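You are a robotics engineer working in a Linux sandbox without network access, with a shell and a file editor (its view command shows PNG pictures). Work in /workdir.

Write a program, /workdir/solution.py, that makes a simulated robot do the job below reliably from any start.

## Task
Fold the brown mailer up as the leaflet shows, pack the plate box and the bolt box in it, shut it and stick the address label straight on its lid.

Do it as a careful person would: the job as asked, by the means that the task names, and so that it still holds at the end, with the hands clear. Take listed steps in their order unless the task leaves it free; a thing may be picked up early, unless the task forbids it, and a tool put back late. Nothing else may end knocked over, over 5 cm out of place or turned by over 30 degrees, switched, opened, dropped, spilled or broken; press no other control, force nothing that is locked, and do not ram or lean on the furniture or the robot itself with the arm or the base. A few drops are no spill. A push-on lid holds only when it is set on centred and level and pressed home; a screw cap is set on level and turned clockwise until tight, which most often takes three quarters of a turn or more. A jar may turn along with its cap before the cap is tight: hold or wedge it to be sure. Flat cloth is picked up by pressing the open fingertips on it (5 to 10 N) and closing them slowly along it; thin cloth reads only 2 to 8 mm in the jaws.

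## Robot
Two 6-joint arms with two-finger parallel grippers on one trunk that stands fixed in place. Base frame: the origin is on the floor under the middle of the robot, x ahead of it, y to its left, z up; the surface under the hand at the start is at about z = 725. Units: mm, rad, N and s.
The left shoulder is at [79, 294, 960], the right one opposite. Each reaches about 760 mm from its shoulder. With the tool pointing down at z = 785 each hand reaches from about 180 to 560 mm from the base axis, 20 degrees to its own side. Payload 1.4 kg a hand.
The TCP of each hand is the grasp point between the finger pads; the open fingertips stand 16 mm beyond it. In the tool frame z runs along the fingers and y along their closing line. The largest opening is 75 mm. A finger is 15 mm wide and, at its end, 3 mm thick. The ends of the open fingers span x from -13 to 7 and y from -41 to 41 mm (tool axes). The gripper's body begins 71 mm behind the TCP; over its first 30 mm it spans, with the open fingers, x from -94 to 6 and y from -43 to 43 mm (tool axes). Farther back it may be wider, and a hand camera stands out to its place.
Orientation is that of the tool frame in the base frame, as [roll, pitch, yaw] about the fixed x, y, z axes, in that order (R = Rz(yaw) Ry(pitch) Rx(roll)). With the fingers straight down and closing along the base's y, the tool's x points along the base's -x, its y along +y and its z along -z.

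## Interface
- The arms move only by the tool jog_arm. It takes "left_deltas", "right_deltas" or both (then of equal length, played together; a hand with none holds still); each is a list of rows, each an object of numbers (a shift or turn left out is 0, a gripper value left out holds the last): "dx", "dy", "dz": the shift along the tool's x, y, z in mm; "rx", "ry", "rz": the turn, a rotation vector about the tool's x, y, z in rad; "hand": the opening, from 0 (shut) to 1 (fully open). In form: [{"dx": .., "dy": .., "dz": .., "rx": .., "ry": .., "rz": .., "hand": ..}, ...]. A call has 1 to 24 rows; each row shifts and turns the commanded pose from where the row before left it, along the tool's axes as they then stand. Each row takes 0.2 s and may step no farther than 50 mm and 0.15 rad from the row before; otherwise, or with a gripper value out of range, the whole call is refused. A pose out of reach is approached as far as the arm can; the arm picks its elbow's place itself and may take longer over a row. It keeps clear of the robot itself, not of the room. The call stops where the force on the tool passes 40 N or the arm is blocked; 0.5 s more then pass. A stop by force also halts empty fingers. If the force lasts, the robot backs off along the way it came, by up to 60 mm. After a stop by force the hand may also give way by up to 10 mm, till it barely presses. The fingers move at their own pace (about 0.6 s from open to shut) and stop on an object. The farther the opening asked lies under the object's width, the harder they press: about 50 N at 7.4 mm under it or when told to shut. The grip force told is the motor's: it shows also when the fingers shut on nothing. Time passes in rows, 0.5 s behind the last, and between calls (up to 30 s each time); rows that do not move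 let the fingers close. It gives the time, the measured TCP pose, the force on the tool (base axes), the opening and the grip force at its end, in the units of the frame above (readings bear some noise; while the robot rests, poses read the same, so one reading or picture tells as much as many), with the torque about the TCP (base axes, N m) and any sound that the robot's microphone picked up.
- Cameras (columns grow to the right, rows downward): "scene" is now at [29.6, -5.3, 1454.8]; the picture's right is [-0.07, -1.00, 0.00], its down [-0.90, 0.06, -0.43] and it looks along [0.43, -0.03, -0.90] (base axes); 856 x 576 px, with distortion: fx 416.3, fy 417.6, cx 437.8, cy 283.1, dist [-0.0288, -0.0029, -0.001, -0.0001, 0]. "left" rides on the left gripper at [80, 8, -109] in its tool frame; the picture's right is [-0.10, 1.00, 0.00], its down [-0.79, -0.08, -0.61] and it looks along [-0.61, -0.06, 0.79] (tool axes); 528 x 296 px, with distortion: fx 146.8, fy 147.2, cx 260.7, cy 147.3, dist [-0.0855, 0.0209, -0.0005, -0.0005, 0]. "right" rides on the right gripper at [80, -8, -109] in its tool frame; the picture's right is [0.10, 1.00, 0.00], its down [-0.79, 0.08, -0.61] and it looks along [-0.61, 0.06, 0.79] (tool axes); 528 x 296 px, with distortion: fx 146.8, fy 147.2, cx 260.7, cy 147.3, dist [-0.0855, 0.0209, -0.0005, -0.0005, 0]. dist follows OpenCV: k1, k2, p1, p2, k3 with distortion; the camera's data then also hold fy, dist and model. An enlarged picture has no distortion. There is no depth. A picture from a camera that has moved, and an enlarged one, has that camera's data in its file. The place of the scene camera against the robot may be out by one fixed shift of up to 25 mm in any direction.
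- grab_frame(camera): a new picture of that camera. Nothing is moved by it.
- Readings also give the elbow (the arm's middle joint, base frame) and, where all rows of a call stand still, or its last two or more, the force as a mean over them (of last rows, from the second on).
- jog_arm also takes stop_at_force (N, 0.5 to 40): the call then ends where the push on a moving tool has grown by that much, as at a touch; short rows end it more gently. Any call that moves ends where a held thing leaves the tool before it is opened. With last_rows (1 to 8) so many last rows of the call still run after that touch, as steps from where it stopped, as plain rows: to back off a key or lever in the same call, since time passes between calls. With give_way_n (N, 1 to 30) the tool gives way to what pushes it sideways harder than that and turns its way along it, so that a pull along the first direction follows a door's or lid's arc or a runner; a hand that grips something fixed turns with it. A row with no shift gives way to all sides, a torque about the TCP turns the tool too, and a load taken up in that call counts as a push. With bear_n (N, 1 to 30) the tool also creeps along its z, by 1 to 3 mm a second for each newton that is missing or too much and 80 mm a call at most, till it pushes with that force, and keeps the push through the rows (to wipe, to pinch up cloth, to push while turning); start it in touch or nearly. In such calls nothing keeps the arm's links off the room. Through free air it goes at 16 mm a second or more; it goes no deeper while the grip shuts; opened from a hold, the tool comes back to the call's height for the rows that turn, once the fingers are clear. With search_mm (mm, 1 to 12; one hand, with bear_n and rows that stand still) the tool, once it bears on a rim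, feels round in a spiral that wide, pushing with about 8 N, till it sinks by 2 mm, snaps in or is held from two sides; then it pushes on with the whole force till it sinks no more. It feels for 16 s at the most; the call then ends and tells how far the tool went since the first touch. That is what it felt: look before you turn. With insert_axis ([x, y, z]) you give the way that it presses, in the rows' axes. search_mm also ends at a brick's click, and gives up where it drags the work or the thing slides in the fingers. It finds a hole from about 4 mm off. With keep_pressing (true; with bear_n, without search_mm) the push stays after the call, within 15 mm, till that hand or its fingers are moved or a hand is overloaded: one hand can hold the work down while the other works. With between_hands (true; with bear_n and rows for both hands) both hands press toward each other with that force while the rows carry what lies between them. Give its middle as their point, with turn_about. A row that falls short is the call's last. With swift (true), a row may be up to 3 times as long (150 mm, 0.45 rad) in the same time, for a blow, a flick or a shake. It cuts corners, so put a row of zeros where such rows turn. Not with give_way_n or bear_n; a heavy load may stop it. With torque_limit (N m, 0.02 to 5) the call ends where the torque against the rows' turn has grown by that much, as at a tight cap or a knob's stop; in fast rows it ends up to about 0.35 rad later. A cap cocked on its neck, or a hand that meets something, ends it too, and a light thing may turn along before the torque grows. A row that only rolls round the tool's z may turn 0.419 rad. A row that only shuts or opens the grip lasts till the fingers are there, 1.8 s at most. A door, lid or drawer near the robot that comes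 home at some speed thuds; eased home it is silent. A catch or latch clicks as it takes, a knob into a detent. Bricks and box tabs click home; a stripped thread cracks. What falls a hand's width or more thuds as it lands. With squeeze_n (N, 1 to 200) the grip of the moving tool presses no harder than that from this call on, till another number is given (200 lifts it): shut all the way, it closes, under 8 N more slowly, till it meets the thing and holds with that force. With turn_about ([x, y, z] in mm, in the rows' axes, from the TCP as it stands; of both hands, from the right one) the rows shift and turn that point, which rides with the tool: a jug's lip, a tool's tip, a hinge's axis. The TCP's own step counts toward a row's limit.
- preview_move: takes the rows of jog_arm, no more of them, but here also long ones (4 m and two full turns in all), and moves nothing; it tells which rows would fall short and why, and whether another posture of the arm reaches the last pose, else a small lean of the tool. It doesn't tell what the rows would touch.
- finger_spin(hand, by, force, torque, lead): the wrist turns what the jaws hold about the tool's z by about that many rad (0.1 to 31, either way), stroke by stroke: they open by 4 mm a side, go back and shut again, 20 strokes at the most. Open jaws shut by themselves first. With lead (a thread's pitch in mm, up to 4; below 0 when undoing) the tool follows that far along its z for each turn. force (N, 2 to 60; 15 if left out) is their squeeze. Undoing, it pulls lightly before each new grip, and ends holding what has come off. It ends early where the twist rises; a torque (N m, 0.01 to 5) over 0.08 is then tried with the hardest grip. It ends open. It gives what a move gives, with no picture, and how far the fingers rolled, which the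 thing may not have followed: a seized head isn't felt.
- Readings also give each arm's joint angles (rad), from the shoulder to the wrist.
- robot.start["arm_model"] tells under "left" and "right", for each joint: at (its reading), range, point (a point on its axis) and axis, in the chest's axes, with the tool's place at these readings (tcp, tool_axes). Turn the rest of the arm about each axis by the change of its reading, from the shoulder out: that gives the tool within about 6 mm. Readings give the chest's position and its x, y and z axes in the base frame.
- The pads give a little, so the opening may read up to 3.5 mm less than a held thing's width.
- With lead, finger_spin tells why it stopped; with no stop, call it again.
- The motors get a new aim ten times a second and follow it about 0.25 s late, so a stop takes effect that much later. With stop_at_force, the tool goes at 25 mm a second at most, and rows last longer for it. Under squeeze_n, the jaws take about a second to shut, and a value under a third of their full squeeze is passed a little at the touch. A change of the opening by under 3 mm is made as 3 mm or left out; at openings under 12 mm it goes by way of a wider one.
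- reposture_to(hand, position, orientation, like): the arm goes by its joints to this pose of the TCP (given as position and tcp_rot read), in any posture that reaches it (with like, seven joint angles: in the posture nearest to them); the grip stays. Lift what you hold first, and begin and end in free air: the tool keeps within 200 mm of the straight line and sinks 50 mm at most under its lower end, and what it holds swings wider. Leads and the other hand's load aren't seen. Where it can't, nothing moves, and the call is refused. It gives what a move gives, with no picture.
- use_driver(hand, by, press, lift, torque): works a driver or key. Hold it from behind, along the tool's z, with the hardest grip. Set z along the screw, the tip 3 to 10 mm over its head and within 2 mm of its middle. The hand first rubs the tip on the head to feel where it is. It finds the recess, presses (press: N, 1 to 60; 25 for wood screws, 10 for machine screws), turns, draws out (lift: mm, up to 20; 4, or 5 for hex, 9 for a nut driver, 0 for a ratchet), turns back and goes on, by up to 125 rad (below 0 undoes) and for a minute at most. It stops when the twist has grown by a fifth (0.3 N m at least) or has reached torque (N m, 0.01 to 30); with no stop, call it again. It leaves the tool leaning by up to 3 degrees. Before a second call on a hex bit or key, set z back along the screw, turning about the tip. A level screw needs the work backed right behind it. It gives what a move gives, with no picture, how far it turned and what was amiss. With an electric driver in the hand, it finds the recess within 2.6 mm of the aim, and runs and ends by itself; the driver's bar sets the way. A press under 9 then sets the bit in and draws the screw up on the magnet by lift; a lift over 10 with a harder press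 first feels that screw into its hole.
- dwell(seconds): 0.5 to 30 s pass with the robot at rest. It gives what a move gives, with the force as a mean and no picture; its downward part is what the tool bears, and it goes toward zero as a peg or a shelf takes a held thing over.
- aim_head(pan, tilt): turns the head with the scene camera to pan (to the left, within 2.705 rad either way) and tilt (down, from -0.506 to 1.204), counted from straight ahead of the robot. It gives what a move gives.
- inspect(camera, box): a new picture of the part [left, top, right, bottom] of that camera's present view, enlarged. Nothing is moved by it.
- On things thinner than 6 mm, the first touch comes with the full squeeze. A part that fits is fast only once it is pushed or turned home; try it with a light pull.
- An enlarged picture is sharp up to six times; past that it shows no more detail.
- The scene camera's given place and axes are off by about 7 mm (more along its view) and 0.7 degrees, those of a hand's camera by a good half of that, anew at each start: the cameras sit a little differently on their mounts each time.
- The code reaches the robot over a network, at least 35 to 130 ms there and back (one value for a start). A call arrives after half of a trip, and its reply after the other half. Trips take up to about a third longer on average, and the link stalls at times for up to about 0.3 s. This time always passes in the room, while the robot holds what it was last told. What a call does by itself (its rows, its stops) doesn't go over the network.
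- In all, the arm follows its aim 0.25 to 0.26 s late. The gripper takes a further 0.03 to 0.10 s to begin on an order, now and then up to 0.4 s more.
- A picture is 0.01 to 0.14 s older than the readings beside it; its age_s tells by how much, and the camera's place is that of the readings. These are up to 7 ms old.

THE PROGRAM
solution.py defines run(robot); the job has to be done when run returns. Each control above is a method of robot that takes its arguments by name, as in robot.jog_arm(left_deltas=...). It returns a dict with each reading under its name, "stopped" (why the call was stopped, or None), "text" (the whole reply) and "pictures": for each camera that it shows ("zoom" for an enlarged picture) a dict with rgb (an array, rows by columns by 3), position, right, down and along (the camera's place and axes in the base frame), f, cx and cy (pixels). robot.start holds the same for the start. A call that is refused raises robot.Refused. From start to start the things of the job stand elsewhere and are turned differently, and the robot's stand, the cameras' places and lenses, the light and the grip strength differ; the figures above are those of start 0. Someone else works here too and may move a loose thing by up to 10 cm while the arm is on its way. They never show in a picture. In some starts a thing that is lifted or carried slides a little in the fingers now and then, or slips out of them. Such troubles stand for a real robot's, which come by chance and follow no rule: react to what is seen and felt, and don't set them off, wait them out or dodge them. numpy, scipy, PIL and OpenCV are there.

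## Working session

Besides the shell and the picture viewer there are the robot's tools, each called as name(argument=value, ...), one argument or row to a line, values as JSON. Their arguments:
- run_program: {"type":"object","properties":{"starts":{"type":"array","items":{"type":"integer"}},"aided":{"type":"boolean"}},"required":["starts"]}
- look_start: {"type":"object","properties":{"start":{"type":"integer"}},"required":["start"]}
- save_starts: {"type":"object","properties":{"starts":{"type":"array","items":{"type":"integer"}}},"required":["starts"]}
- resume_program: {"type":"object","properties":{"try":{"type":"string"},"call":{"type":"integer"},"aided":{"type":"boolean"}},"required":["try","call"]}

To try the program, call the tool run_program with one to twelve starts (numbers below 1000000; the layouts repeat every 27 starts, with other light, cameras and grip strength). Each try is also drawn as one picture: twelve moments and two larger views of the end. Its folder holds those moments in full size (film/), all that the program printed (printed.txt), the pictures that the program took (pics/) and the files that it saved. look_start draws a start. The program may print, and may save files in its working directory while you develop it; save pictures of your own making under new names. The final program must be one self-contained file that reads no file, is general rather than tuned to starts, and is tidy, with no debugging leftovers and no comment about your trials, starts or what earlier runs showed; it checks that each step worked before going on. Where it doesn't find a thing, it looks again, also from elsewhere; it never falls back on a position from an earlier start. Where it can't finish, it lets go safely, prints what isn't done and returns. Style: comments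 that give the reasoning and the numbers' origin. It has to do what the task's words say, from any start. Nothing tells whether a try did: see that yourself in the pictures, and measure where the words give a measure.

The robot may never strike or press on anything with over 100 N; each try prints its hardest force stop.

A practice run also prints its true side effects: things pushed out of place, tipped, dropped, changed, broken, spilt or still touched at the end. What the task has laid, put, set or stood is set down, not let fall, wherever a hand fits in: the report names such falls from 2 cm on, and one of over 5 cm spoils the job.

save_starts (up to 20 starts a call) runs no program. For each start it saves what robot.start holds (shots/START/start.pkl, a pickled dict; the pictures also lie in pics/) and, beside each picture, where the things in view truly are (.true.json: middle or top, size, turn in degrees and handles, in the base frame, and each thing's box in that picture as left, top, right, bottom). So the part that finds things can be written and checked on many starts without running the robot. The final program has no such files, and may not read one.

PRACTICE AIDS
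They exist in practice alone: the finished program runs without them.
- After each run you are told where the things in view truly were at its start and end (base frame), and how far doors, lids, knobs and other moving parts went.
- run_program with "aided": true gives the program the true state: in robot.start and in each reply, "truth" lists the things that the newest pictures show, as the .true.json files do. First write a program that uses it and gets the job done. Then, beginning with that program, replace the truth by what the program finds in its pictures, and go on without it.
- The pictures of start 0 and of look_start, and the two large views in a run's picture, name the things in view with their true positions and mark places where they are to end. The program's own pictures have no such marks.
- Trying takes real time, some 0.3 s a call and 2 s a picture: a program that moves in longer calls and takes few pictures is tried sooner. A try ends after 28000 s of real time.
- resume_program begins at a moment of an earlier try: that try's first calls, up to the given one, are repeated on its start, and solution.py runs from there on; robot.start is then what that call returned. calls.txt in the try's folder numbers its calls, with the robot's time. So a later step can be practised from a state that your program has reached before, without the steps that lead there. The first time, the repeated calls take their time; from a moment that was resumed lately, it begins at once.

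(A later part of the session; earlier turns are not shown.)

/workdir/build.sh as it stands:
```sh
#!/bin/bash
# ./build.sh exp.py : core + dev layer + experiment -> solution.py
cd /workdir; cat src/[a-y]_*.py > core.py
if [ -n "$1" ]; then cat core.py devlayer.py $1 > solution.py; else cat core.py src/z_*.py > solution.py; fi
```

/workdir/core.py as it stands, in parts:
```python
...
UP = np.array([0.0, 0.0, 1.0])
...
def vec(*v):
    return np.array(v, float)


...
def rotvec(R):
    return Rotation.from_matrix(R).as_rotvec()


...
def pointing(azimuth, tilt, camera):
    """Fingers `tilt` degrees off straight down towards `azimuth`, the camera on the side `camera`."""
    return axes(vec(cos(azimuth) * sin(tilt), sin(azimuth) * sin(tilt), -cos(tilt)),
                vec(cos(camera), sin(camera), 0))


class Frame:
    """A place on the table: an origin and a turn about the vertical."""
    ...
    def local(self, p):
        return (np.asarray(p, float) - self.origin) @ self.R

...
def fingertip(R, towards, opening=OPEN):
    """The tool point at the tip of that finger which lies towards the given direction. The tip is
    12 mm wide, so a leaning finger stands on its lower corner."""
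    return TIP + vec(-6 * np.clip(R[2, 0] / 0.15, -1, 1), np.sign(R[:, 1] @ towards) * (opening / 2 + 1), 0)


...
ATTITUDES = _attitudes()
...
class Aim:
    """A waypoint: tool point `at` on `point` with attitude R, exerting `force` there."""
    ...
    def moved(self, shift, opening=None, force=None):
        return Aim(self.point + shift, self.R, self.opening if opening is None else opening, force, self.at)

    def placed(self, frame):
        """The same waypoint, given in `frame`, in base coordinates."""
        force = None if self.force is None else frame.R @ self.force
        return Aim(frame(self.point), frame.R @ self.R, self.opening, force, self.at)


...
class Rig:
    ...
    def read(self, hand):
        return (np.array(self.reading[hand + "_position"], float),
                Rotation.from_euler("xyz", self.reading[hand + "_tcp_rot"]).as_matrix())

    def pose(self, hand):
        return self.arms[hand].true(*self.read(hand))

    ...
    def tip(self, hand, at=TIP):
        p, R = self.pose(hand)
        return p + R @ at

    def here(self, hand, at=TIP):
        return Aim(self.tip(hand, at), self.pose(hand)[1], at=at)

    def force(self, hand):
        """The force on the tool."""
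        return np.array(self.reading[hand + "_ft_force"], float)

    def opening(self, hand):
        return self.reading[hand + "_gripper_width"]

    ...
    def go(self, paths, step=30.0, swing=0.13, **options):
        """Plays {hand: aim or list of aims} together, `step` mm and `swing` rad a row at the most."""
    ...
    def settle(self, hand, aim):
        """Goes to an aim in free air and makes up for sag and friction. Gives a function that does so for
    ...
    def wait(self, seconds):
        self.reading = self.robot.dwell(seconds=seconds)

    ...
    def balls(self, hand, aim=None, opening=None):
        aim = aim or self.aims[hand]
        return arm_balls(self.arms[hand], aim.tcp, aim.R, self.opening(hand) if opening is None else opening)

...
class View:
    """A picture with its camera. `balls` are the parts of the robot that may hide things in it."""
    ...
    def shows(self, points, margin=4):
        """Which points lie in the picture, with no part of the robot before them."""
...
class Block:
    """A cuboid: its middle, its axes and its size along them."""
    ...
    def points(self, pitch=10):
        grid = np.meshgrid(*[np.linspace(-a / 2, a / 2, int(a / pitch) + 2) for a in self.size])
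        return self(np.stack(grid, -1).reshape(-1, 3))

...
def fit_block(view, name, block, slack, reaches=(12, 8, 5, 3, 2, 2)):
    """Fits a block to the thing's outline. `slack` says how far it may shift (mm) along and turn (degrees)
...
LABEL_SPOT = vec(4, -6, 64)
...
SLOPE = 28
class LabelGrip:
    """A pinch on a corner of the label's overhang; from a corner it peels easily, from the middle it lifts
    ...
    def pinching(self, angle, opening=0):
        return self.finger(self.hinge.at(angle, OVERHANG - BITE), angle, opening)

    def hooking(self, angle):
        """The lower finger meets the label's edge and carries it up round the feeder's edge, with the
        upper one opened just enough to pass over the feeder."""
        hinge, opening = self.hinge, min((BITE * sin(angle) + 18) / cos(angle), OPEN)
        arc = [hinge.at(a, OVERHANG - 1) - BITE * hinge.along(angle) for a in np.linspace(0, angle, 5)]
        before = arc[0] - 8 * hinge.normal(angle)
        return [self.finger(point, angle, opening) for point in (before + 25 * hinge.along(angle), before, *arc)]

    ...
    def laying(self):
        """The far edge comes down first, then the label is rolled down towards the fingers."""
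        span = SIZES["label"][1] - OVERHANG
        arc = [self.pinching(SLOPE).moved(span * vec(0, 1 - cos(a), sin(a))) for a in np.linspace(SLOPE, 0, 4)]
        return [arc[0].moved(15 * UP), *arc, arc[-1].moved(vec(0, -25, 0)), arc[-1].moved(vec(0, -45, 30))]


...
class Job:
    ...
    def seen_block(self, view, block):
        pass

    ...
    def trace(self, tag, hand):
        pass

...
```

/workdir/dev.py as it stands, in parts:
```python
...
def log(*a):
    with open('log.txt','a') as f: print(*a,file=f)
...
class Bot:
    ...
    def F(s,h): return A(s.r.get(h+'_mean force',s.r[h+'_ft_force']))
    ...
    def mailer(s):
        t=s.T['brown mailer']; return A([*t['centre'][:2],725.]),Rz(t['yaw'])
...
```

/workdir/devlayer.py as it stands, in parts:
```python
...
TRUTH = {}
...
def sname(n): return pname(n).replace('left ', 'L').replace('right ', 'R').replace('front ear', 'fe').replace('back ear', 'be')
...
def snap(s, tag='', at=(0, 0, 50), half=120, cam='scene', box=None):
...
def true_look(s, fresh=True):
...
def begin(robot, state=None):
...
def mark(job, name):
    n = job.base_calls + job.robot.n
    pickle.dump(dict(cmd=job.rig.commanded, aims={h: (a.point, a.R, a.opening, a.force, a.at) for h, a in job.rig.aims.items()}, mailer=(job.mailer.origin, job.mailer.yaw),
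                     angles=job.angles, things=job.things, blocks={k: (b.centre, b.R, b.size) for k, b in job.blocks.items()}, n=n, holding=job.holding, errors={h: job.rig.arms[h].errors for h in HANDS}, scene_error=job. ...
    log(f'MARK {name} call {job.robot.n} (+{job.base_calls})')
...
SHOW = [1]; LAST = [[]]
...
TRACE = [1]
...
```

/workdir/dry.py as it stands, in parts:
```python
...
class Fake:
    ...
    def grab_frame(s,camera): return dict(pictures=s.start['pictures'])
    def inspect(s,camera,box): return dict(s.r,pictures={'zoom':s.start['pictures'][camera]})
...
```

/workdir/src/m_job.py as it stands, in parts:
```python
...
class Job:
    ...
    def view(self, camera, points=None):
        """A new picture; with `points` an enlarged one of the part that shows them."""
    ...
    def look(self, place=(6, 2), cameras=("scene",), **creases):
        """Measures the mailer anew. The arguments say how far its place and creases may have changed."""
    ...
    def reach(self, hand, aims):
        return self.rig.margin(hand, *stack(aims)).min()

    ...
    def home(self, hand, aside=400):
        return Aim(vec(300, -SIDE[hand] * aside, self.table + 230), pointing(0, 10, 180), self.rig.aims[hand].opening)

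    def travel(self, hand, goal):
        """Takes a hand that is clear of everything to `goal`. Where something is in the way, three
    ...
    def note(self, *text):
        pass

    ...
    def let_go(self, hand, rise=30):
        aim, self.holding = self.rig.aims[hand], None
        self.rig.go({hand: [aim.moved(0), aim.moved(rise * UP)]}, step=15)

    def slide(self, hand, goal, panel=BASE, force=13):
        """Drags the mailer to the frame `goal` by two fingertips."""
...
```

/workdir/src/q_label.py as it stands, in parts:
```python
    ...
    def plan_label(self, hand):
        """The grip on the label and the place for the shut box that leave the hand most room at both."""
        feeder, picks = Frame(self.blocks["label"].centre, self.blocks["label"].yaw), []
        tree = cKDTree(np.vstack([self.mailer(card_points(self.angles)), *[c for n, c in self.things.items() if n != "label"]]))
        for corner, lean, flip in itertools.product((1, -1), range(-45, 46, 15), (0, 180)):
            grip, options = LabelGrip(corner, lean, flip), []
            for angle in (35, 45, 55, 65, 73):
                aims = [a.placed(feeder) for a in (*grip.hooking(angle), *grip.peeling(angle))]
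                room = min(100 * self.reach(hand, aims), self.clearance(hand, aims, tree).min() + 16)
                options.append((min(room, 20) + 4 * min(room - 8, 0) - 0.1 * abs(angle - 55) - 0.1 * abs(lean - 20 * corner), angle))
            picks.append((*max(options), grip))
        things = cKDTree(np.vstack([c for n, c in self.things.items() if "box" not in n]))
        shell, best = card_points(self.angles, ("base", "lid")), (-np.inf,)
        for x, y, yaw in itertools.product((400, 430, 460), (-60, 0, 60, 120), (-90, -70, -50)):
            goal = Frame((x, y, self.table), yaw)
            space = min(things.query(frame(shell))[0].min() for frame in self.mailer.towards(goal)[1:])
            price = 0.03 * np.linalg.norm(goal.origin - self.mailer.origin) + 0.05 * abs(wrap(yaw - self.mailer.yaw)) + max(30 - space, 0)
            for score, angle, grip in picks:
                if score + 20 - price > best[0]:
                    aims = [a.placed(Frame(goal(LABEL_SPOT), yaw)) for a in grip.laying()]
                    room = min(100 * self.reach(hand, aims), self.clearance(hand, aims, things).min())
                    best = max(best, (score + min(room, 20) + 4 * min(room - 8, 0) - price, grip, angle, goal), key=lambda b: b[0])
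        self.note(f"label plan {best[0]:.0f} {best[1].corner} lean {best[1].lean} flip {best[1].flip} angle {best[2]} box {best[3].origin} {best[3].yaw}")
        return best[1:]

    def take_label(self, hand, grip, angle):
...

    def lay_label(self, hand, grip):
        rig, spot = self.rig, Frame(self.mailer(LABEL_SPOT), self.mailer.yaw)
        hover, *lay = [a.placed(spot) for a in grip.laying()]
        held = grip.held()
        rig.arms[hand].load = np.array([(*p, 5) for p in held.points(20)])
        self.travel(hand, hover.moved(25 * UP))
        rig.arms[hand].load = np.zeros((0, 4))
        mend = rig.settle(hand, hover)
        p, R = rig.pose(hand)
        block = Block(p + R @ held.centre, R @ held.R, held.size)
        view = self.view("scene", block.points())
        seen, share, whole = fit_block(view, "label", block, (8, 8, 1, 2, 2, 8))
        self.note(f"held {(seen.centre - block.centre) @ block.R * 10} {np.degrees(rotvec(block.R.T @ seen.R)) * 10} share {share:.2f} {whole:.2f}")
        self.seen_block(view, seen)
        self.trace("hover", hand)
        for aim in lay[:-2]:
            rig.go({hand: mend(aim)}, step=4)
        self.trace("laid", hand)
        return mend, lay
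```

View /workdir/tmp/s.jpg

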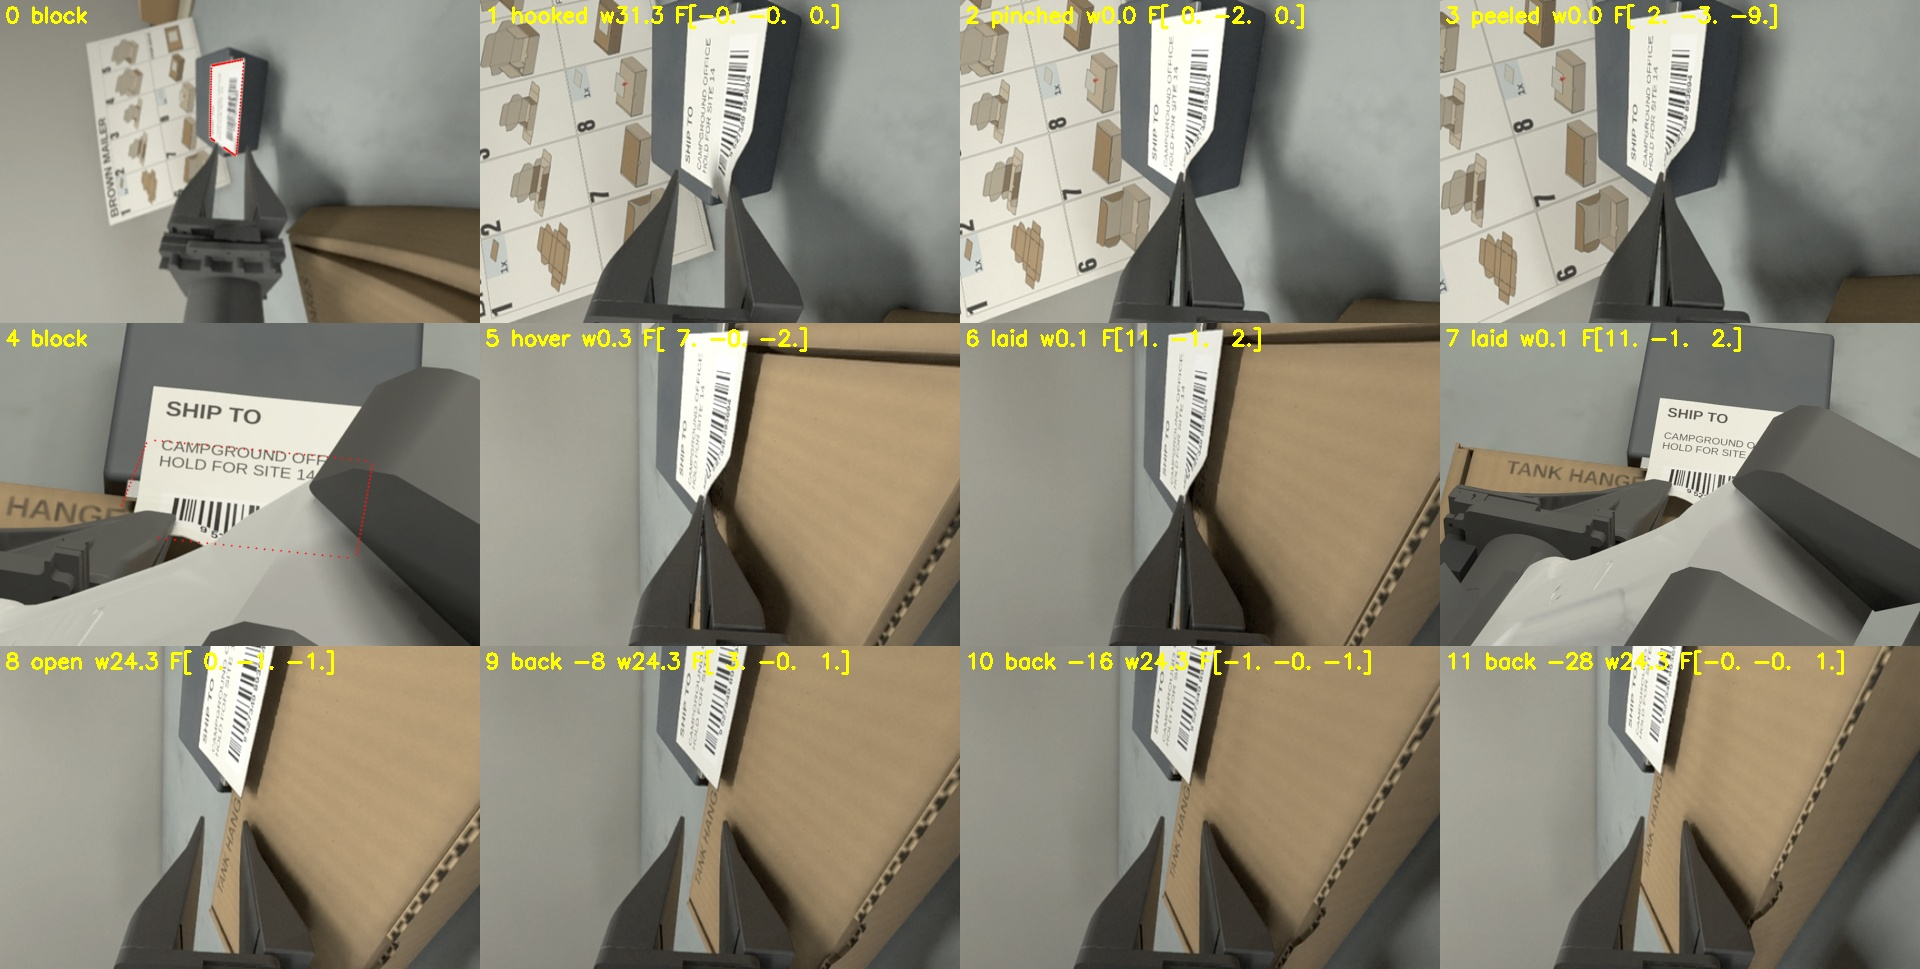

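```bash
cd /workdir && cat > exp.py <<'EOF'
def lid(job, tag):
    job.robot.grab_frame(camera='scene')
    log(tag, *[f"{sname(n)}={t['now']:.1f}" for n, t in TRUTH.items() if re.search('lid$|tuck|back wall|front wall|wing', n) and 'now' in t], job.mailer.R.T @ job.rig.force('left'), job.mailer.local(job.rig.tip('left')))
@guarded
def run(robot):
    job = begin(robot, '/workdir/runs/097_start10/turned.pkl'); rig = job.rig; DEC[0] = 0; ONLY[0] = 'lid$'; SHOW[0] = 0; TRACE[0] = 0
    a = dict(job.angles); job.mailer = None; true_look(job); job.angles = a
    R = job.mailer.R.T @ pointing(0, 0, 180)
    for y, f in ((0, 6), (0, 14), (0, 22), (-25, 6), (-25, 14), (-45, 4), (-45, 8), (-45, 14), (0, 14), (-25, 14), (-45, 22)):
        aim = Aim((0, y, 65), R, 0).placed(job.mailer)
        job.travel('left', aim.moved(35 * UP))
        rig.go({'left': [aim.moved(6 * UP), aim, aim.moved(0, force=-min(f, 9) * UP)]}, step=8)
        rig.go({'left': rig.here('left').moved(0, 0, -f * UP)}, step=6); lid(job, f'press {y} {f}')
        job.let_go('left', 35); lid(job, '      free')
    job.travel('left', job.home('left'))
    L = job.blocks['label']; F = Frame(L.centre, L.yaw)
    for corner, lean, angle in ((0, 20, 70), (-1, 0, 70), (1, 20, 35), (1, 20, 50), (1, 20, 70)):
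        grip = LabelGrip(corner, lean, 0); hover, *hook = grip.hooking(angle)
        job.travel('right', hover.placed(F)); mend = rig.settle('right', hover.placed(F))
        seen = fit_block(job.view('right'), "label", L, (8, 8, 2, 0, 0, 4))[0]; F = Frame(seen.centre, seen.yaw)
        rig.go({'right': [mend(a.placed(F)) for a in hook]}, step=5)
        rig.go({'right': [mend(grip.pinching(angle, w).placed(F)) for w in np.r_[np.linspace(hover.opening, 0, 8), 0, 0]]}, squeeze_n=200)
        for f in (3, 6, 9):
            rig.go({'right': mend(grip.pinching(angle).moved(0, 0, f * UP).placed(F))}, step=4)
            job.snap(f'{corner} {angle} {f}', cam='right', box=[150, 50, 380, 206]) if f == 9 else job.robot.grab_frame(camera='right')
            t = TRUTH['address label']; log(corner, angle, f, t['tilt'], t['foot_top_z'], 'tip', F.local(rig.tip('right')), F.R.T @ rig.force('right'))
        if t['tilt'] > 15: break
        rig.go({'right': [mend(grip.pinching(angle, w).placed(F)) for w in (0, 10, 20, hover.opening)] + [mend(a.placed(F)) for a in hook[::-1] + [hover]]}, step=5)
EOF
./build.sh exp.py && python3 dry.py 10 'WARN|reach|plan|holder'
```

```text
dry ok 90 calls 196 s; cpu 2.0
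WARN run:1932 right margin -0.03 cmd -0.14 gap 492
WARN run:1933 right margin -0.03 cmd -0.14 gap 488
WARN run:1939 right margin -0.03 cmd -0.14 gap 488
```

resume_program(
  try="097_start10",
  call=592,
  aided=true,
)

```text
start 10: the program ran to its end; ended at 1141 s after 4 calls; force stops 0; side effects: kit box lid is still touched; picture: runs/098_start10/film.png
truly, at the start (base frame, mm): brown mailer middle [394.0, 21.0, 726.0], turned -90.0 degrees; plate box middle [336.0, 366.0, 735.0], turned -179.0 degrees; brown mailer inside top [398.0, 21.0, 728.0], turned -90.0 degrees; bolt box middle [536.0, 351.0, 734.0], turned 176.0 degrees; address label middle [570.0, -256.0, 800.0], turned -124.0 degrees; brown mailer left inner wall middle [394.0, 230.0, 726.0], turned to 0.0 degrees (shut 90.0, open 0.0); brown mailer left wall top middle [394.0, 196.0, 726.0], turned to 0.0 degrees (shut 90.0, open 0.0); brown mailer left outer wall middle [394.0, 161.0, 726.0], turned to 0.0 degrees (shut 90.0, open 0.0); brown mailer right front ear middle [302.0, -111.0, 726.0], turned to -0.0 degrees (shut 90.0, open 0.0); brown mailer front wall middle [301.0, 21.0, 726.0], turned to 0.0 degrees (shut 90.0, open 0.0); brown mailer left front ear middle [302.0, 153.0, 726.0], turned to -0.0 degrees (shut 90.0, open 0.0); brown mailer left back ear middle [486.0, 153.0, 726.0], turned to 0.0 degrees (shut 90.0, open 0.0); brown mailer right outer wall middle [394.0, -119.0, 726.0], turned to 0.0 degrees (shut 90.0, open 0.0); brown mailer right wall top middle [393.0, -154.0, 726.0], turned to 0.0 degrees (shut 90.0, open 0.0); brown mailer right inner wall middle [393.0, -188.0, 726.0], turned to 0.0 degrees (shut 90.0, open 0.0); brown mailer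 right back ear middle [485.0, -112.0, 726.0], turned to 0.0 degrees (shut 90.0, open 0.0)
truly, at the end (base frame, mm): brown mailer middle [459.0, -12.0, 726.0], turned -89.0 degrees; address label middle [570.0, -256.0, 800.0], turned -124.0 degrees; brown mailer lid middle [459.0, -12.0, 794.0], turned to 84.6 degrees (shut 90.0, open 0.0); brown mailer back wall middle [520.0, -10.0, 758.0], turned to 90.8 degrees (shut 90.0, open 0.0); brown mailer tuck flap middle [400.0, -13.0, 771.0], turned to 94.5 degrees (shut 90.0, open 0.0); brown mailer left lid wing middle [454.0, 86.0, 771.0], turned to 88.9 degrees (shut 90.0, open 0.0); brown mailer left wall top middle [456.0, 93.0, 790.0], turned to 86.8 degrees (shut 90.0, open 0.0); brown mailer front wall middle [397.0, -13.0, 758.0], turned to 89.4 degrees (shut 90.0, open 0.0); brown mailer left inner wall middle [456.0, 90.0, 759.0], turned to 92.6 degrees (shut 90.0, open 0.0); brown mailer left outer wall middle [456.0, 97.0, 758.0], turned to 89.6 degrees (shut 90.0, open 0.0); brown mailer left front ear middle [422.0, 93.0, 757.0], turned to 89.5 degrees (shut 90.0, open 0.0); brown mailer right lid wing middle [459.0, -109.0, 771.0], turned to 88.9 degrees (shut 90.0, open 0.0); brown mailer right wall top middle [461.0, -117.0, 790.0], turned to 87.1 degrees (shut 90.0, open 0.0); brown mailer right inner wall middle [461.0, -113.0, 759.0], turned to 92.2 degrees (shut 90.0, open 0.0); brown mailer right outer wall middle [461.0, -120.0, 758.0], turned to 89.6 degrees (shut 90.0, open 0.0); brown mailer right front ear middle [427.0, -118.0, 757.0], turned to 89.5 degrees (shut 90.0, open 0.0)
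truly, parts that move: brown mailer left inner wall turns from 90 (shut) to 0 (open) degrees: 0 at the start, 0 to 92.6 on the way, 92.6 at the end; brown mailer left wall top turns from 90 (shut) to 0 (open) degrees: 0 at the start, 0 to 86.8 on the way, 86.8 at the end; brown mailer left outer wall turns from 90 (shut) to 0 (open) degrees: 0 at the start, 0 to 89.6 on the way, 89.6 at the end; brown mailer right front ear turns from 90 (shut) to 0 (open) degrees: -0 at the start, -0 to 89.5 on the way, 89.5 at the end; brown mailer front wall turns from 90 (shut) to 0 (open) degrees: 0 at the start, 0 to 89.4 on the way, 89.4 at the end; brown mailer left front ear turns from 90 (shut) to 0 (open) degrees: -0 at the start, -0 to 89.5 on the way, 89.5 at the end; brown mailer left back ear turns from 90 (shut) to 0 (open) degrees: 0 at the start, 0 to 0 on the way, 0 at the end; brown mailer right outer wall turns from 90 (shut) to 0 (open) degrees: 0 at the start, 0 to 89.6 on the way, 89.6 at the end
```

```bash
cd /workdir && W=220 ./L 50
```

```text
/workdir/runs/098_start10/
1140s left hand out of reach, approached as far as the arm can: row 19 (row 19: joint 4 at its end (1 is at the shoulder); short by 35.0 mm and 0.017 rad)
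CRASH Blocked('a pose is out of reach') run:1922 travel:1114 go:1798 go:448
SNAP 0 1140s crash: lid=85 | [459.0, -12.0 -89
```

```bash
cd /workdir && sed -i 's/R = job.mailer.R.T @ pointing(0, 0, 180)/R = job.mailer.R.T @ pointing(-35, 20, 145)/; s/((0, 20, 70), (-1, 0, 70), (1, 20, 35), (1, 20, 50), (1, 20, 70))/((0, 20, 68), (-1, 20, 68), (1, 20, 35), (1, 20, 50), (1, 20, 68))/' exp.py && ./build.sh exp.py && python3 dry.py 10 'WARN|reach|plan|holder'
```

```text
dry ok 90 calls 202 s; cpu 1.9
```

resume_program(
  try="097_start10",
  call=592,
  aided=true,
)

```text
start 10: the program ran to its end; ended at 1275 s after 98 calls; force stops 0; side effects: kit label is still touched; picture: runs/099_start10/film.png
truly, at the start (base frame, mm): brown mailer middle [394.0, 21.0, 726.0], turned -90.0 degrees; plate box middle [336.0, 366.0, 735.0], turned -179.0 degrees; brown mailer inside top [398.0, 21.0, 728.0], turned -90.0 degrees; bolt box middle [536.0, 351.0, 734.0], turned 176.0 degrees; address label middle [570.0, -256.0, 800.0], turned -124.0 degrees; brown mailer left inner wall middle [394.0, 230.0, 726.0], turned to 0.0 degrees (shut 90.0, open 0.0); brown mailer left wall top middle [394.0, 196.0, 726.0], turned to 0.0 degrees (shut 90.0, open 0.0); brown mailer left outer wall middle [394.0, 161.0, 726.0], turned to 0.0 degrees (shut 90.0, open 0.0); brown mailer right front ear middle [302.0, -111.0, 726.0], turned to -0.0 degrees (shut 90.0, open 0.0); brown mailer front wall middle [301.0, 21.0, 726.0], turned to 0.0 degrees (shut 90.0, open 0.0); brown mailer left front ear middle [302.0, 153.0, 726.0], turned to -0.0 degrees (shut 90.0, open 0.0); brown mailer left back ear middle [486.0, 153.0, 726.0], turned to 0.0 degrees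 (shut 90.0, open 0.0); brown mailer right outer wall middle [394.0, -119.0, 726.0], turned to 0.0 degrees (shut 90.0, open 0.0); brown mailer right wall top middle [393.0, -154.0, 726.0], turned to 0.0 degrees (shut 90.0, open 0.0); brown mailer right inner wall middle [393.0, -188.0, 726.0], turned to 0.0 degrees (shut 90.0, open 0.0); brown mailer right back ear middle [485.0, -112.0, 726.0], turned to 0.0 degrees (shut 90.0, open 0.0)
truly, at the end (base frame, mm): address label middle [607.0, -244.0, 839.0], turned -127.0 degrees; label feeder middle [607.0, -281.0, 762.0], turned -123.0 degrees; brown mailer right wall top middle [459.0, -116.0, 790.0], turned to 87.1 degrees (shut 90.0, open 0.0); brown mailer right outer wall middle [459.0, -119.0, 758.0], turned to 89.6 degrees (shut 90.0, open 0.0); brown mailer right lid wing middle [459.0, -108.0, 764.0], turned to 89.1 degrees (shut 90.0, open 0.0); brown mailer right inner wall middle [459.0, -112.0, 759.0], turned to 92.3 degrees (shut 90.0, open 0.0); brown mailer back wall middle [518.0, -10.0, 758.0], turned to 91.1 degrees (shut 90.0, open 0.0); leaflet middle [814.0, -369.0, 858.0], turned -87.0 degrees; brown mailer lid middle [457.0, -11.0, 787.0], turned to 91.1 degrees (shut 90.0, open 0.0); brown mailer tuck flap middle [399.0, -12.0, 757.0], turned to 90.6 degrees (shut 90.0, open 0.0); brown mailer front wall middle [395.0, -12.0, 758.0], turned to 89.3 degrees (shut 90.0, open 0.0); brown mailer left wall top middle [455.0, 94.0, 790.0], turned to 86.8 degrees (shut 90.0, open 0.0); brown mailer left lid wing middle [455.0, 87.0, 764.0], turned to 89.1 degrees (shut 90.0, open 0.0); brown mailer left inner wall middle [455.0, 91.0, 759.0], turned to 92.6 degrees (shut 90.0, open 0.0); brown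 mailer left outer wall middle [455.0, 98.0, 758.0], turned to 89.6 degrees (shut 90.0, open 0.0)
truly, parts that move: brown mailer left inner wall turns from 90 (shut) to 0 (open) degrees: 0 at the start, 0 to 92.6 on the way, 92.6 at the end; brown mailer left wall top turns from 90 (shut) to 0 (open) degrees: 0 at the start, 0 to 86.8 on the way, 86.8 at the end; brown mailer left outer wall turns from 90 (shut) to 0 (open) degrees: 0 at the start, 0 to 89.6 on the way, 89.6 at the end; brown mailer right front ear turns from 90 (shut) to 0 (open) degrees: -0 at the start, -0 to 89.5 on the way, 89.5 at the end; brown mailer front wall turns from 90 (shut) to 0 (open) degrees: 0 at the start, 0 to 89.4 on the way, 89.3 at the end; brown mailer left front ear turns from 90 (shut) to 0 (open) degrees: -0 at the start, -0 to 89.5 on the way, 89.5 at the end; brown mailer left back ear turns from 90 (shut) to 0 (open) degrees: 0 at the start, 0 to 0 on the way, 0 at the end; brown mailer right outer wall turns from 90 (shut) to 0 (open) degrees: 0 at the start, 0 to 89.6 on the way, 89.6 at the end
```

```bash
cd /workdir && W=220 ./L 50 | sed 's/Lwing=[0-9.]* //; s/Rwing=[0-9.]* //'
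```

```text
/workdir/runs/099_start10/
press 0 6 tuck=91.4 lid=91.3 front=89.4 back=91.0 [-2 -2 8.] [ 2 -8 65.]
 free tuck=91.2 lid=89.7 front=89.4 back=91.0 [-1 -0 -1.] [ -2 -14 85.]
press 0 14 tuck=91.2 lid=91.2 front=89.4 back=91.1 [-0 -0 17.] [ 4 -12 62.]
 free tuck=91.2 lid=91.1 front=89.4 back=91.1 [-0 -1 -0.] [ -1 -16 84.]
press 0 22 tuck=91.1 lid=91.2 front=89.4 back=91.1 [ 0 0 23.] [ 4 -16 58.]
 free tuck=91.1 lid=91.1 front=89.4 back=91.1 [-0 -1 -1.] [ 2 -18 83.]
press -25 6 tuck=91.1 lid=91.1 front=89.4 back=91.1 [1 1 8.] [ 2 -34 64.]
 free tuck=91.1 lid=91.1 front=89.4 back=91.1 [ 0 0 -1.] [ -2 -42 86.]
press -25 14 tuck=91.0 lid=91.2 front=89.4 back=91.1 [ 0 0 16.] [ 4 -38 61.]
 free tuck=91.0 lid=91.1 front=89.4 back=91.1 [ 0 -1 -0.] [ -1 -43 84.]
press -45 4 tuck=91.0 lid=91.1 front=89.4 back=91.1 [1 2 5.] [ 1 -53 64.]
 free tuck=91.0 lid=91.1 front=89.4 back=91.1 [ 1 2 -0.] [ -1 -61 87.]
press -45 8 tuck=90.9 lid=91.1 front=89.4 back=91.1 [-1 -1 10.] [ 4 -56 63.]
 free tuck=90.9 lid=91.1 front=89.4 back=91.1 [ 1 -1 -1.] [ -1 -62 83.]
press -45 14 tuck=90.8 lid=91.2 front=89.4 back=91.1 [-1 -0 16.] [ 2 -58 61.]
 free tuck=90.8 lid=91.1 front=89.4 back=91.1 [ 2 1 -1.] [ -3 -62 83.]
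press 0 14 tuck=90.8 lid=91.1 front=89.4 back=91.1 [ 0 -0 16.] [ 4 -12 62.]
 free tuck=90.8 lid=91.1 front=89.4 back=91.1 [-0 0 -0.] [ -1 -18 81.]
press -25 14 tuck=90.7 lid=91.1 front=89.4 back=91.1 [-1 -0 16.] [ 0 -35 61.]
 free tuck=90.7 lid=91.1 front=89.4 back=91.1 [ 1 0 -2.] [ -5 -41 84.]
press -45 22 tuck=90.6 lid=91.2 front=89.4 back=91.1 [-0 1 24.] [ -3 -59 57.]
 free tuck=90.6 lid=91.1 front=89.3 back=91.1 [ 0 1 -1.] [ -6 -61 83.]
0 68 3 0 [800.0, 824.0] tip [ 1 -18 13.] [ 1 -2 -1.]
0 68 6 0 [800.0, 824.0] tip [ 2 -17 15.] [-1 0 -4.]
SNAP 0 1249s 0 68 9: lid=91 | [457.0, -11.0 -89
0 68 9 0 [800.0, 824.0] tip [ -1 -18 17.] [ 2 -3 -6.]
-1 68 3 0 [800.0, 824.0] tip [-33 -18 14.] [ 1 -0 -0.]
-1 68 6 7 [800.0, 828.0] tip [-34 -18 17.] [ 4 -5 -1.]
SNAP 1 1275s -1 68 9: lid=91
-1 68 9 64 [800.0, 877.0] tip [-61 15 67.] [ 1 -1 -1.]
```

```bash
cd /workdir
python3 - <<'EOF'
s=open('/workdir/src/q_label.py').read()
s=s.replace("for angle in (35, 45, 55, 65, 73):","for angle in (68, 74):").replace(" - 0.1 * abs(angle - 55)"," - 0.1 * (angle - 68)")
s=s.replace("""                    best = max(best, (score + min(room, 20) + 4 * min(room - 8, 0) - price, grip, angle, goal), key=lambda b: b[0])
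""","""                    view = View(self.scene, self.rig.balls(hand, aims[0], 0), self.scene_error)
                    hidden = 1 - view.shows(aims[0].tcp + grip.held().points() @ aims[0].R.T).mean()
                    best = max(best, (score + min(room, 20) + 4 * min(room - 8, 0) - price - 20 * hidden, grip, angle, goal), key=lambda b: b[0])
""")
i=s.index("    def lay_label")
s=s[:i]+'''    def dab(self, hand, points, force):
        """Presses on each of the points (mailer frame) with a shut fingertip."""
        options = [[Aim(p, R, 0, at=fingertip(R, UP, -2)) for p in points] for R in ATTITUDES if R[2, 2] < -0.85]
        lid = ("lid",)
        aims = max(options, key=lambda aims: min(self.reach(hand, [a.moved(up * UP).placed(self.mailer) for a in aims for up in (0, 50)]), 0.3) - 0.3 * aims[0].R[2, 2])
        self.travel(hand, aims[0].moved(35 * UP).placed(self.mailer))
        mend = self.rig.settle(hand, aims[0].moved(15 * UP).placed(self.mailer))
        for aim in aims:
            aim = mend(aim.placed(self.mailer))
            self.rig.go({hand: [aim.moved(12 * UP), aim] + [aim.moved(0, force=-force * UP)] * 4}, step=12)
            self.trace("dab", hand)
            self.rig.go({hand: [aim, aim.moved(12 * UP)]}, step=12)
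        self.let_go(hand, 35)

    def lay_label(self, hand, grip):
        rig, spot = self.rig, Frame(self.mailer(LABEL_SPOT), self.mailer.yaw)
        hover, *lay = [a.placed(spot) for a in grip.laying()]
        held = grip.held()
        rig.arms[hand].load = np.array([(*p, 5) for p in held.points(20)])
        self.travel(hand, hover.moved(25 * UP))
        rig.arms[hand].load = np.zeros((0, 4))
        mend = rig.settle(hand, hover)
        p, R = rig.pose(hand)
        block = Block(p + R @ held.centre, R @ held.R, held.size)
        view = self.view("scene", block.points())
        seen, share, whole = fit_block(view, "label", block, (8, 8, 1, 2, 2, 8))
        self.note(f"held {(seen.centre - block.centre) @ block.R * 10} {np.degrees(rotvec(block.R.T @ seen.R)) * 10} share {share:.2f} {whole:.2f}")
        self.seen_block(view, seen)
        # Slide and turn the hand in the label's plane till the label lies as planned.
        slip = Frame((seen.centre - block.centre) @ block.R * (1 - UP), np.degrees(rotvec(block.R.T @ seen.R))[2])
        undo = Frame(-slip.origin @ slip.R, -slip.yaw)
        aims = [mend(a.placed(undo).placed(spot)) for a in grip.laying() + [grip.pinching(SLOPE, 20)]]
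        rig.go({hand: aims[0]})
        self.trace("hover", hand)
        rig.go({hand: aims[1:5]}, step=4)
        self.trace("laid", hand)
        rig.go({hand: [aims[-1]] * 3})
        self.trace("open", hand)
        rig.go({hand: [aims[-1].moved(a.point - aims[4].point) for a in aims[5:7]]}, step=5)
        self.trace("away", hand)
        self.travel(hand, self.home(hand))
'''
open('/workdir/src/q_label.py','w').write(s)
EOF
cat > exp.py <<'EOF'
def lab(job, tag, hand='right', cam=True):
    r = job.rig.reading; L = job.F
    tag = f"{tag} w{r[hand + '_gripper_width']:.1f} F{L.R.T @ job.rig.force(hand)}"
    if 'dab' in tag: log(tag); return
    job.snap(tag, cam=hand, box=[150, 50, 380, 206]) if cam else job.snap(tag, at=(0, 0, 64), half=70)
    t = TRUTH['address label']; log('   label', L.local(t['centre']), f"{t['yaw'] - L.yaw:.1f}", t['tilt'], t['foot_top_z'], 'tip', L.local(job.rig.tip(hand, job.rig.aims[hand].at)), {k: v for k, v in t.items() if k not in ('name', 'centre', 'size', 'yaw', 'tilt', 'foot_top_z', 'box')})
@guarded
def run(robot):
    job = begin(robot, '/workdir/runs/092_start10/closed.pkl'); rig = job.rig; DEC[0] = 0; ONLY[0] = 'lid$'; SHOW[0] = 0
    grip, angle, goal = job.plan_label('right')
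    TRACE[0] = 0
    job.slide('left', goal, (-80, 80, -52, -20, 64))
    job.dab('left', [vec(0, -30, 64)], 14); job.travel('left', job.home('left'))
    job.look((25, 10)); SHOW[0] = 1
    mark(job, 'turned')
    Job.trace = lambda job, tag, hand: lab(job, tag, hand)
    job.F = Frame(job.blocks['label'].centre, job.blocks['label'].yaw)
    job.take_label('right', grip, angle)
    mark(job, 'peeled')
    job.F = Frame(job.mailer(LABEL_SPOT), job.mailer.yaw)
    job.lay_label('right', grip)
    lab(job, 'laid', cam=False)
    job.dab('left', [LABEL_SPOT + (x, y, 0) for x, y in ((0, 0), (0, 25), (-30, 25), (-30, 0), (-30, -25), (0, -25), (30, -25), (30, 0), (30, 25))], 12)
    job.travel('left', job.home('left'))
    lab(job, 'end', cam=False)
EOF
./build.sh exp.py && python3 dry.py 10 'WARN|reach|plan|holder'
```

```text
dry ok 46 calls 118 s; cpu 2.8
   label plan 28 1 lean 15 flip 0 angle 68 box [400.   0. 725.] -50.0
   holder left free 183 apart 292 w 62 at [  4. -28.  64.] z [ -0.  -0. -10.] x [ -0. -10.   0.]
```

resume_program(
  try="092_start10",
  call=584,
  aided=true,
)

```text
start 10: the program ran to its end; ended at 1255 s after 71 calls; force stops 0; side effects: none; picture: runs/100_start10/film.png
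truly, at the start (base frame, mm): brown mailer middle [394.0, 21.0, 726.0], turned -90.0 degrees; plate box middle [336.0, 366.0, 735.0], turned -179.0 degrees; brown mailer inside top [398.0, 21.0, 728.0], turned -90.0 degrees; bolt box middle [536.0, 351.0, 734.0], turned 176.0 degrees; address label middle [570.0, -256.0, 800.0], turned -124.0 degrees; brown mailer left inner wall middle [394.0, 230.0, 726.0], turned to 0.0 degrees (shut 90.0, open 0.0); brown mailer left wall top middle [394.0, 196.0, 726.0], turned to 0.0 degrees (shut 90.0, open 0.0); brown mailer left outer wall middle [394.0, 161.0, 726.0], turned to 0.0 degrees (shut 90.0, open 0.0); brown mailer right front ear middle [302.0, -111.0, 726.0], turned to -0.0 degrees (shut 90.0, open 0.0); brown mailer front wall middle [301.0, 21.0, 726.0], turned to 0.0 degrees (shut 90.0, open 0.0); brown mailer left front ear middle [302.0, 153.0, 726.0], turned to -0.0 degrees (shut 90.0, open 0.0); brown mailer left back ear middle [486.0, 153.0, 726.0], turned to 0.0 degrees (shut 90.0, open 0.0); brown mailer right outer wall middle [394.0, -119.0, 726.0], turned to 0.0 degrees (shut 90.0, open 0.0); brown mailer right wall top middle [393.0, -154.0, 726.0], turned to 0.0 degrees (shut 90.0, open 0.0); brown mailer right inner wall middle [393.0, -188.0, 726.0], turned to 0.0 degrees (shut 90.0, open 0.0); brown mailer right back ear middle [485.0, -112.0, 726.0], turned to 0.0 degrees (shut 90.0, open 0.0)
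truly, at the end (base frame, mm): brown mailer middle [413.0, -15.0, 726.0], turned -78.0 degrees; address label middle [416.0, -22.0, 789.0], turned -78.0 degrees; brown mailer left wall top middle [392.0, 88.0, 790.0], turned to 86.8 degrees (shut 90.0, open 0.0); brown mailer right wall top middle [435.0, -118.0, 790.0], turned to 87.1 degrees (shut 90.0, open 0.0); brown mailer right front ear middle [401.0, -125.0, 757.0], turned to 89.5 degrees (shut 90.0, open 0.0); brown mailer left outer wall middle [391.0, 92.0, 758.0], turned to 89.6 degrees (shut 90.0, open 0.0); brown mailer right outer wall middle [435.0, -121.0, 758.0], turned to 89.6 degrees (shut 90.0, open 0.0); brown mailer left front ear middle [358.0, 81.0, 757.0], turned to 89.5 degrees (shut 90.0, open 0.0); brown mailer right inner wall middle [434.0, -114.0, 759.0], turned to 92.3 degrees (shut 90.0, open 0.0); brown mailer right lid wing middle [433.0, -110.0, 764.0], turned to 89.1 degrees (shut 90.0, open 0.0); brown mailer left inner wall middle [393.0, 85.0, 759.0], turned to 92.6 degrees (shut 90.0, open 0.0); brown mailer left lid wing middle [394.0, 81.0, 764.0], turned to 89.1 degrees (shut 90.0, open 0.0); label feeder middle [608.0, -281.0, 762.0], turned -124.0 degrees; brown mailer front wall middle [353.0, -27.0, 758.0], turned to 89.3 degrees (shut 90.0, open 0.0); brown mailer tuck flap middle [357.0, -26.0, 757.0], turned to 91.6 degrees (shut 90.0, open 0.0); brown mailer lid middle [414.0, -15.0, 787.0], turned to 90.9 degrees (shut 90.0, open 0.0)
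truly, parts that move: brown mailer left inner wall turns from 90 (shut) to 0 (open) degrees: 0 at the start, 0 to 92.6 on the way, 92.6 at the end; brown mailer left wall top turns from 90 (shut) to 0 (open) degrees: 0 at the start, 0 to 86.8 on the way, 86.8 at the end; brown mailer left outer wall turns from 90 (shut) to 0 (open) degrees: 0 at the start, 0 to 89.6 on the way, 89.6 at the end; brown mailer right front ear turns from 90 (shut) to 0 (open) degrees: -0 at the start, -0 to 89.5 on the way, 89.5 at the end; brown mailer front wall turns from 90 (shut) to 0 (open) degrees: 0 at the start, 0 to 89.4 on the way, 89.3 at the end; brown mailer left front ear turns from 90 (shut) to 0 (open) degrees: -0 at the start, -0 to 89.5 on the way, 89.5 at the end; brown mailer left back ear turns from 90 (shut) to 0 (open) degrees: 0 at the start, 0 to 0 on the way, 0 at the end; brown mailer right outer wall turns from 90 (shut) to 0 (open) degrees: 0 at the start, 0 to 89.6 on the way, 89.6 at the end
```

```bash
cd /workdir && W=170 ./L 44; cp $(ls -d runs/* | tail -1)/strip0.jpg tmp/s.jpg
```

```text
/workdir/runs/100_start10/
 label plan 28 1 lean 15 flip 0 angle 68 box [400 0 725.] -50.0
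 holder left free 183 apart 292 w 62 at [ 4 -28 64.] z [ -0 -0 -10.] x [ -0 -10 0.]
 look share 0.84 moved [17 -0.] -27.2 front=89~0.5 back=91~0.4 lid=90~0.8 tuck=90~1.5 left front ear=87~1.5 left back ear=92~1.5 left wing=85~1.5 left outer=93~0.6 lef
 true Lfe=90 Linner=93 Louter=90 Ltop=87 Lwing=89 Rinner=92 Router=90 Rtop=87 Rwing=89 front=89 lid=80 tuck=98 | err [-4 2.] 0.8 at [414.0, -15.0, 726.0]
MARK turned call 16 (+584)
 hover [10 -1 5.] 0.4 share 0.88 0.85
SNAP 1 1159s hooked w75.0 F[ 0 -1 1.]: lid=80 | [414.0, -15.0 -78
 label [ 1 11 12.] -0.8 0 [800.0, 823.0] tip [ 30 -19 13.] {}
SNAP 2 1162s pinched w0.1 F[-0 1 1.]: lid=80 | [414.0, -15.0 -78
 label [ 1 11 12.] -0.8 0 [800.0, 824.0] tip [ 31 -17 11.] {}
SNAP 3 1167s peeled w0.1 F[-2 2 -1.]: lid=80 | [414.0, -15.0 -78
 label [-0 21 57.] 2.2 72 [821.0, 894.0] tip [27 11 82.] {}
MARK peeled call 28 (+584)
 held [ -6 -33 -3.] [-19 -16 -7.] share 1.00 0.86
SNAP 5 1176s hover w0.1 F[ 0 -0 0.]: lid=80 | [414.0, -15.0 -78
 label [ 6 9 27.] 1.2 31 [796.0, 836.0] tip [ 32 -15 43.] {}
SNAP 6 1179s laid w0.1 F[ 1 -2 3.]: lid=85 | [415.0, -15.0 -78
 label [ 7 11 11.] -0.8 4 [793.0, 808.0] tip [ 31 -17 15.] {}
SNAP 7 1181s open w20.1 F[ 0 -0 -1.]: lid=88 | [414.0, -15.0 -78
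 label [ 6 10 8.] -0.8 1 [791.0, 802.0] tip [ 32 -20 9.] {}
SNAP 8 1184s away w20.1 F[ 0 1 -1.]: lid=83 | [413.0, -15.0 -78
 label [ 6 10 9.] -0.8 6 [793.0, 803.0] tip [ 31 -64 37.] {}
SNAP 9 1190s laid w20.1 F[-1 -2 -1.]: lid=83 | [413.0, -15.0 -78
 label [ 6 10 9.] -0.8 6 [793.0, 803.0] tip [ 350 -185 163.] {}
dab w0.0 F[ 2 -0 12.]
dab w0.0 F[ 2 1 13.]
dab w0.0 F[ 1 0 11.]
dab w0.0 F[ 0 1 12.]
dab w0.0 F[ 1 1 12.]
dab w0.0 F[ 0 1 13.]
dab w0.0 F[ 0 0 11.]
dab w0.0 F[ 0 -1 12.]
dab w0.0 F[ 1 0 13.]
SNAP 10 1254s end w20.1 F[0 0 0.]: lid=91 | [413.0, -15.0 -78
 label [6 9 0.] -0.8 2 [787.0, 791.0] tip [ 351 -184 165.] {}
```

View /workdir/tmp/s.jpg

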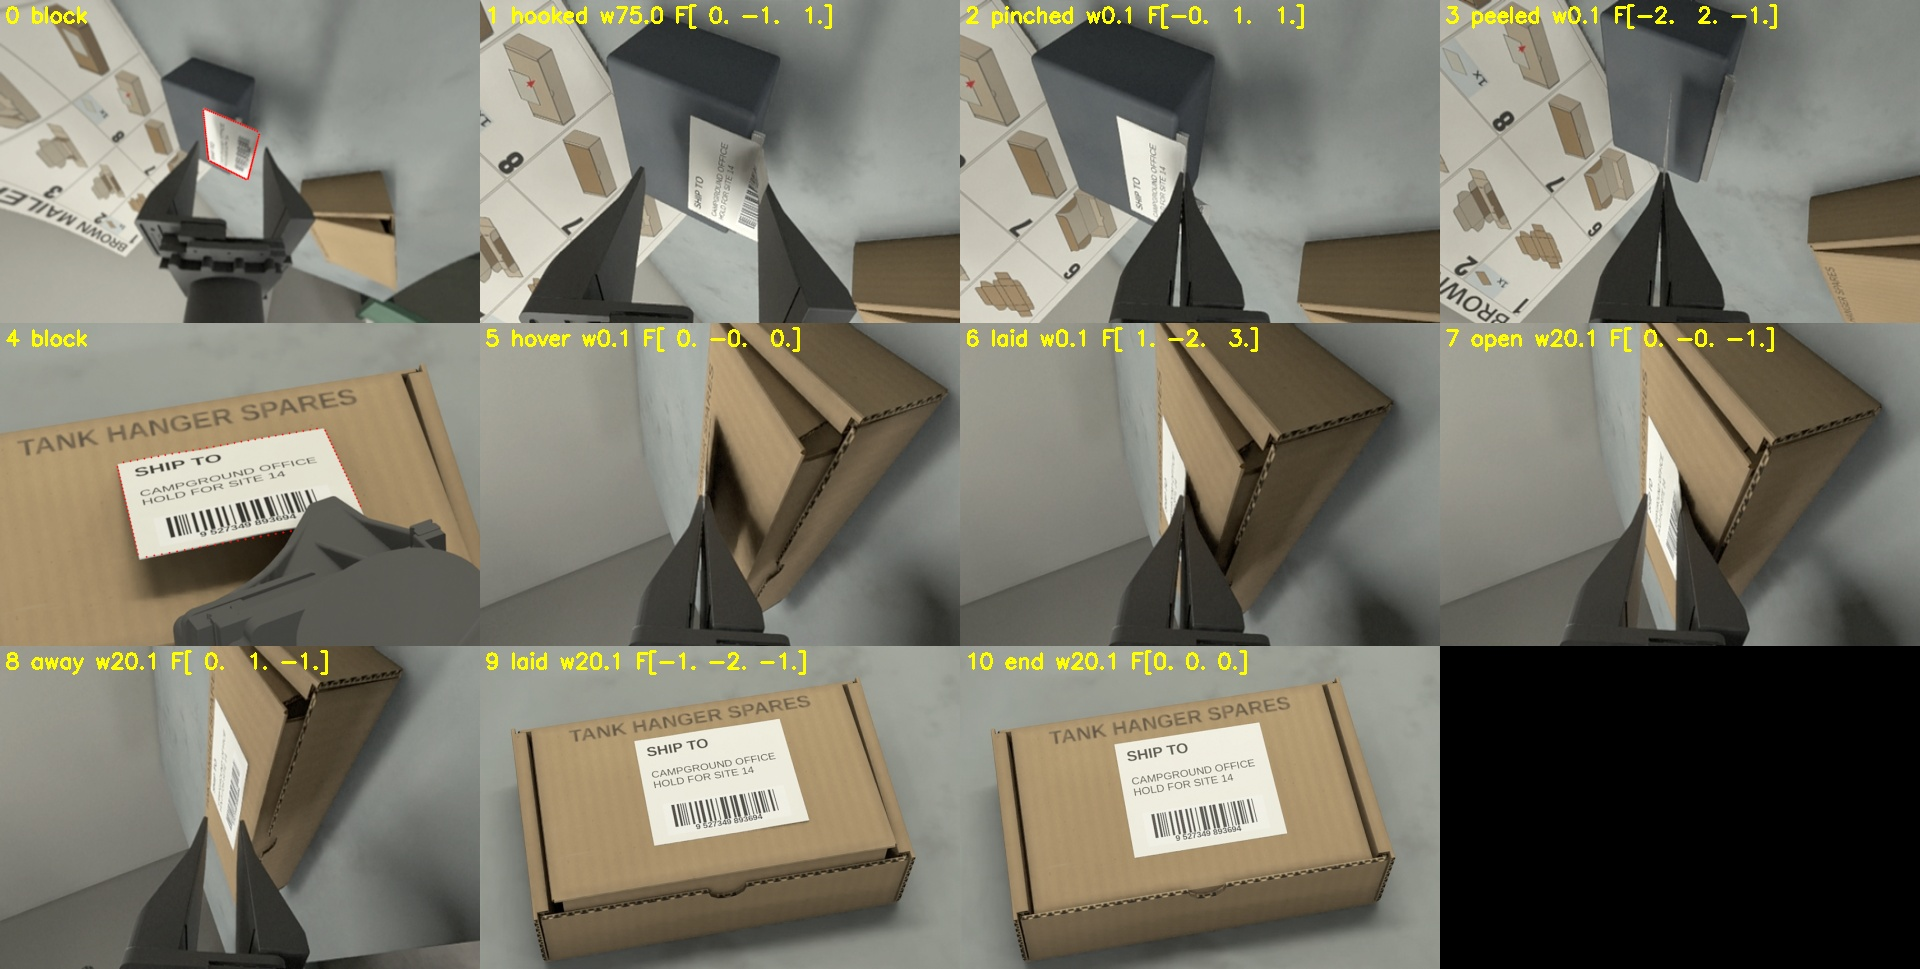

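```bash
cd /workdir
cat > exp.py <<'EOF'
def lid(job):
    job.robot.inspect(camera='scene', box=[380, 250, 500, 350])
    T = {sname(n): t['now'] for n, t in TRUTH.items() if 'now' in t}
    return f"{T['lid']:.1f}/{T['tuck']:.1f}/{T['back']:.1f}"
@guarded
def run(robot):
    job = begin(robot, '/workdir/runs/100_start10/turned.pkl'); rig = job.rig; DEC[0] = 0; ONLY[0] = 'lid$'; SHOW[0] = 0; TRACE[0] = 0
    R = job.mailer.R.T @ pointing(-35, 15, 145)
    for y, f, hold, side in ((-30, 10, 0, 0), (-30, 10, 0, 0), (-30, 10, 4, 0), (-30, 10, 0, 3), (-30, 10, 0, -3), (-30, 10, 0, 5), (-30, 10, 0, -5), (-30, 10, 0, 0), (-30, 10, 20, 0)):
        aim = Aim((0, y, 65), R, 0).placed(job.mailer)
        job.travel('left', aim.moved(35 * UP))
        rig.go({'left': [aim.moved(6 * UP), aim, aim.moved(0, force=-f * UP)]}, step=8)
        if side: rig.go({'left': aim.moved(0, force=job.mailer.R @ vec(0, side, -f))}, step=8)
        if hold: rig.wait(hold)
        out = [lid(job)]
        job.let_go('left', 45)
        for t in (0, 1, 3, 10):
            if t: rig.wait(t)
            out.append(lid(job))
        log(y, f, hold, side, *out)
EOF
./build.sh exp.py
```

```text
(no output)
```

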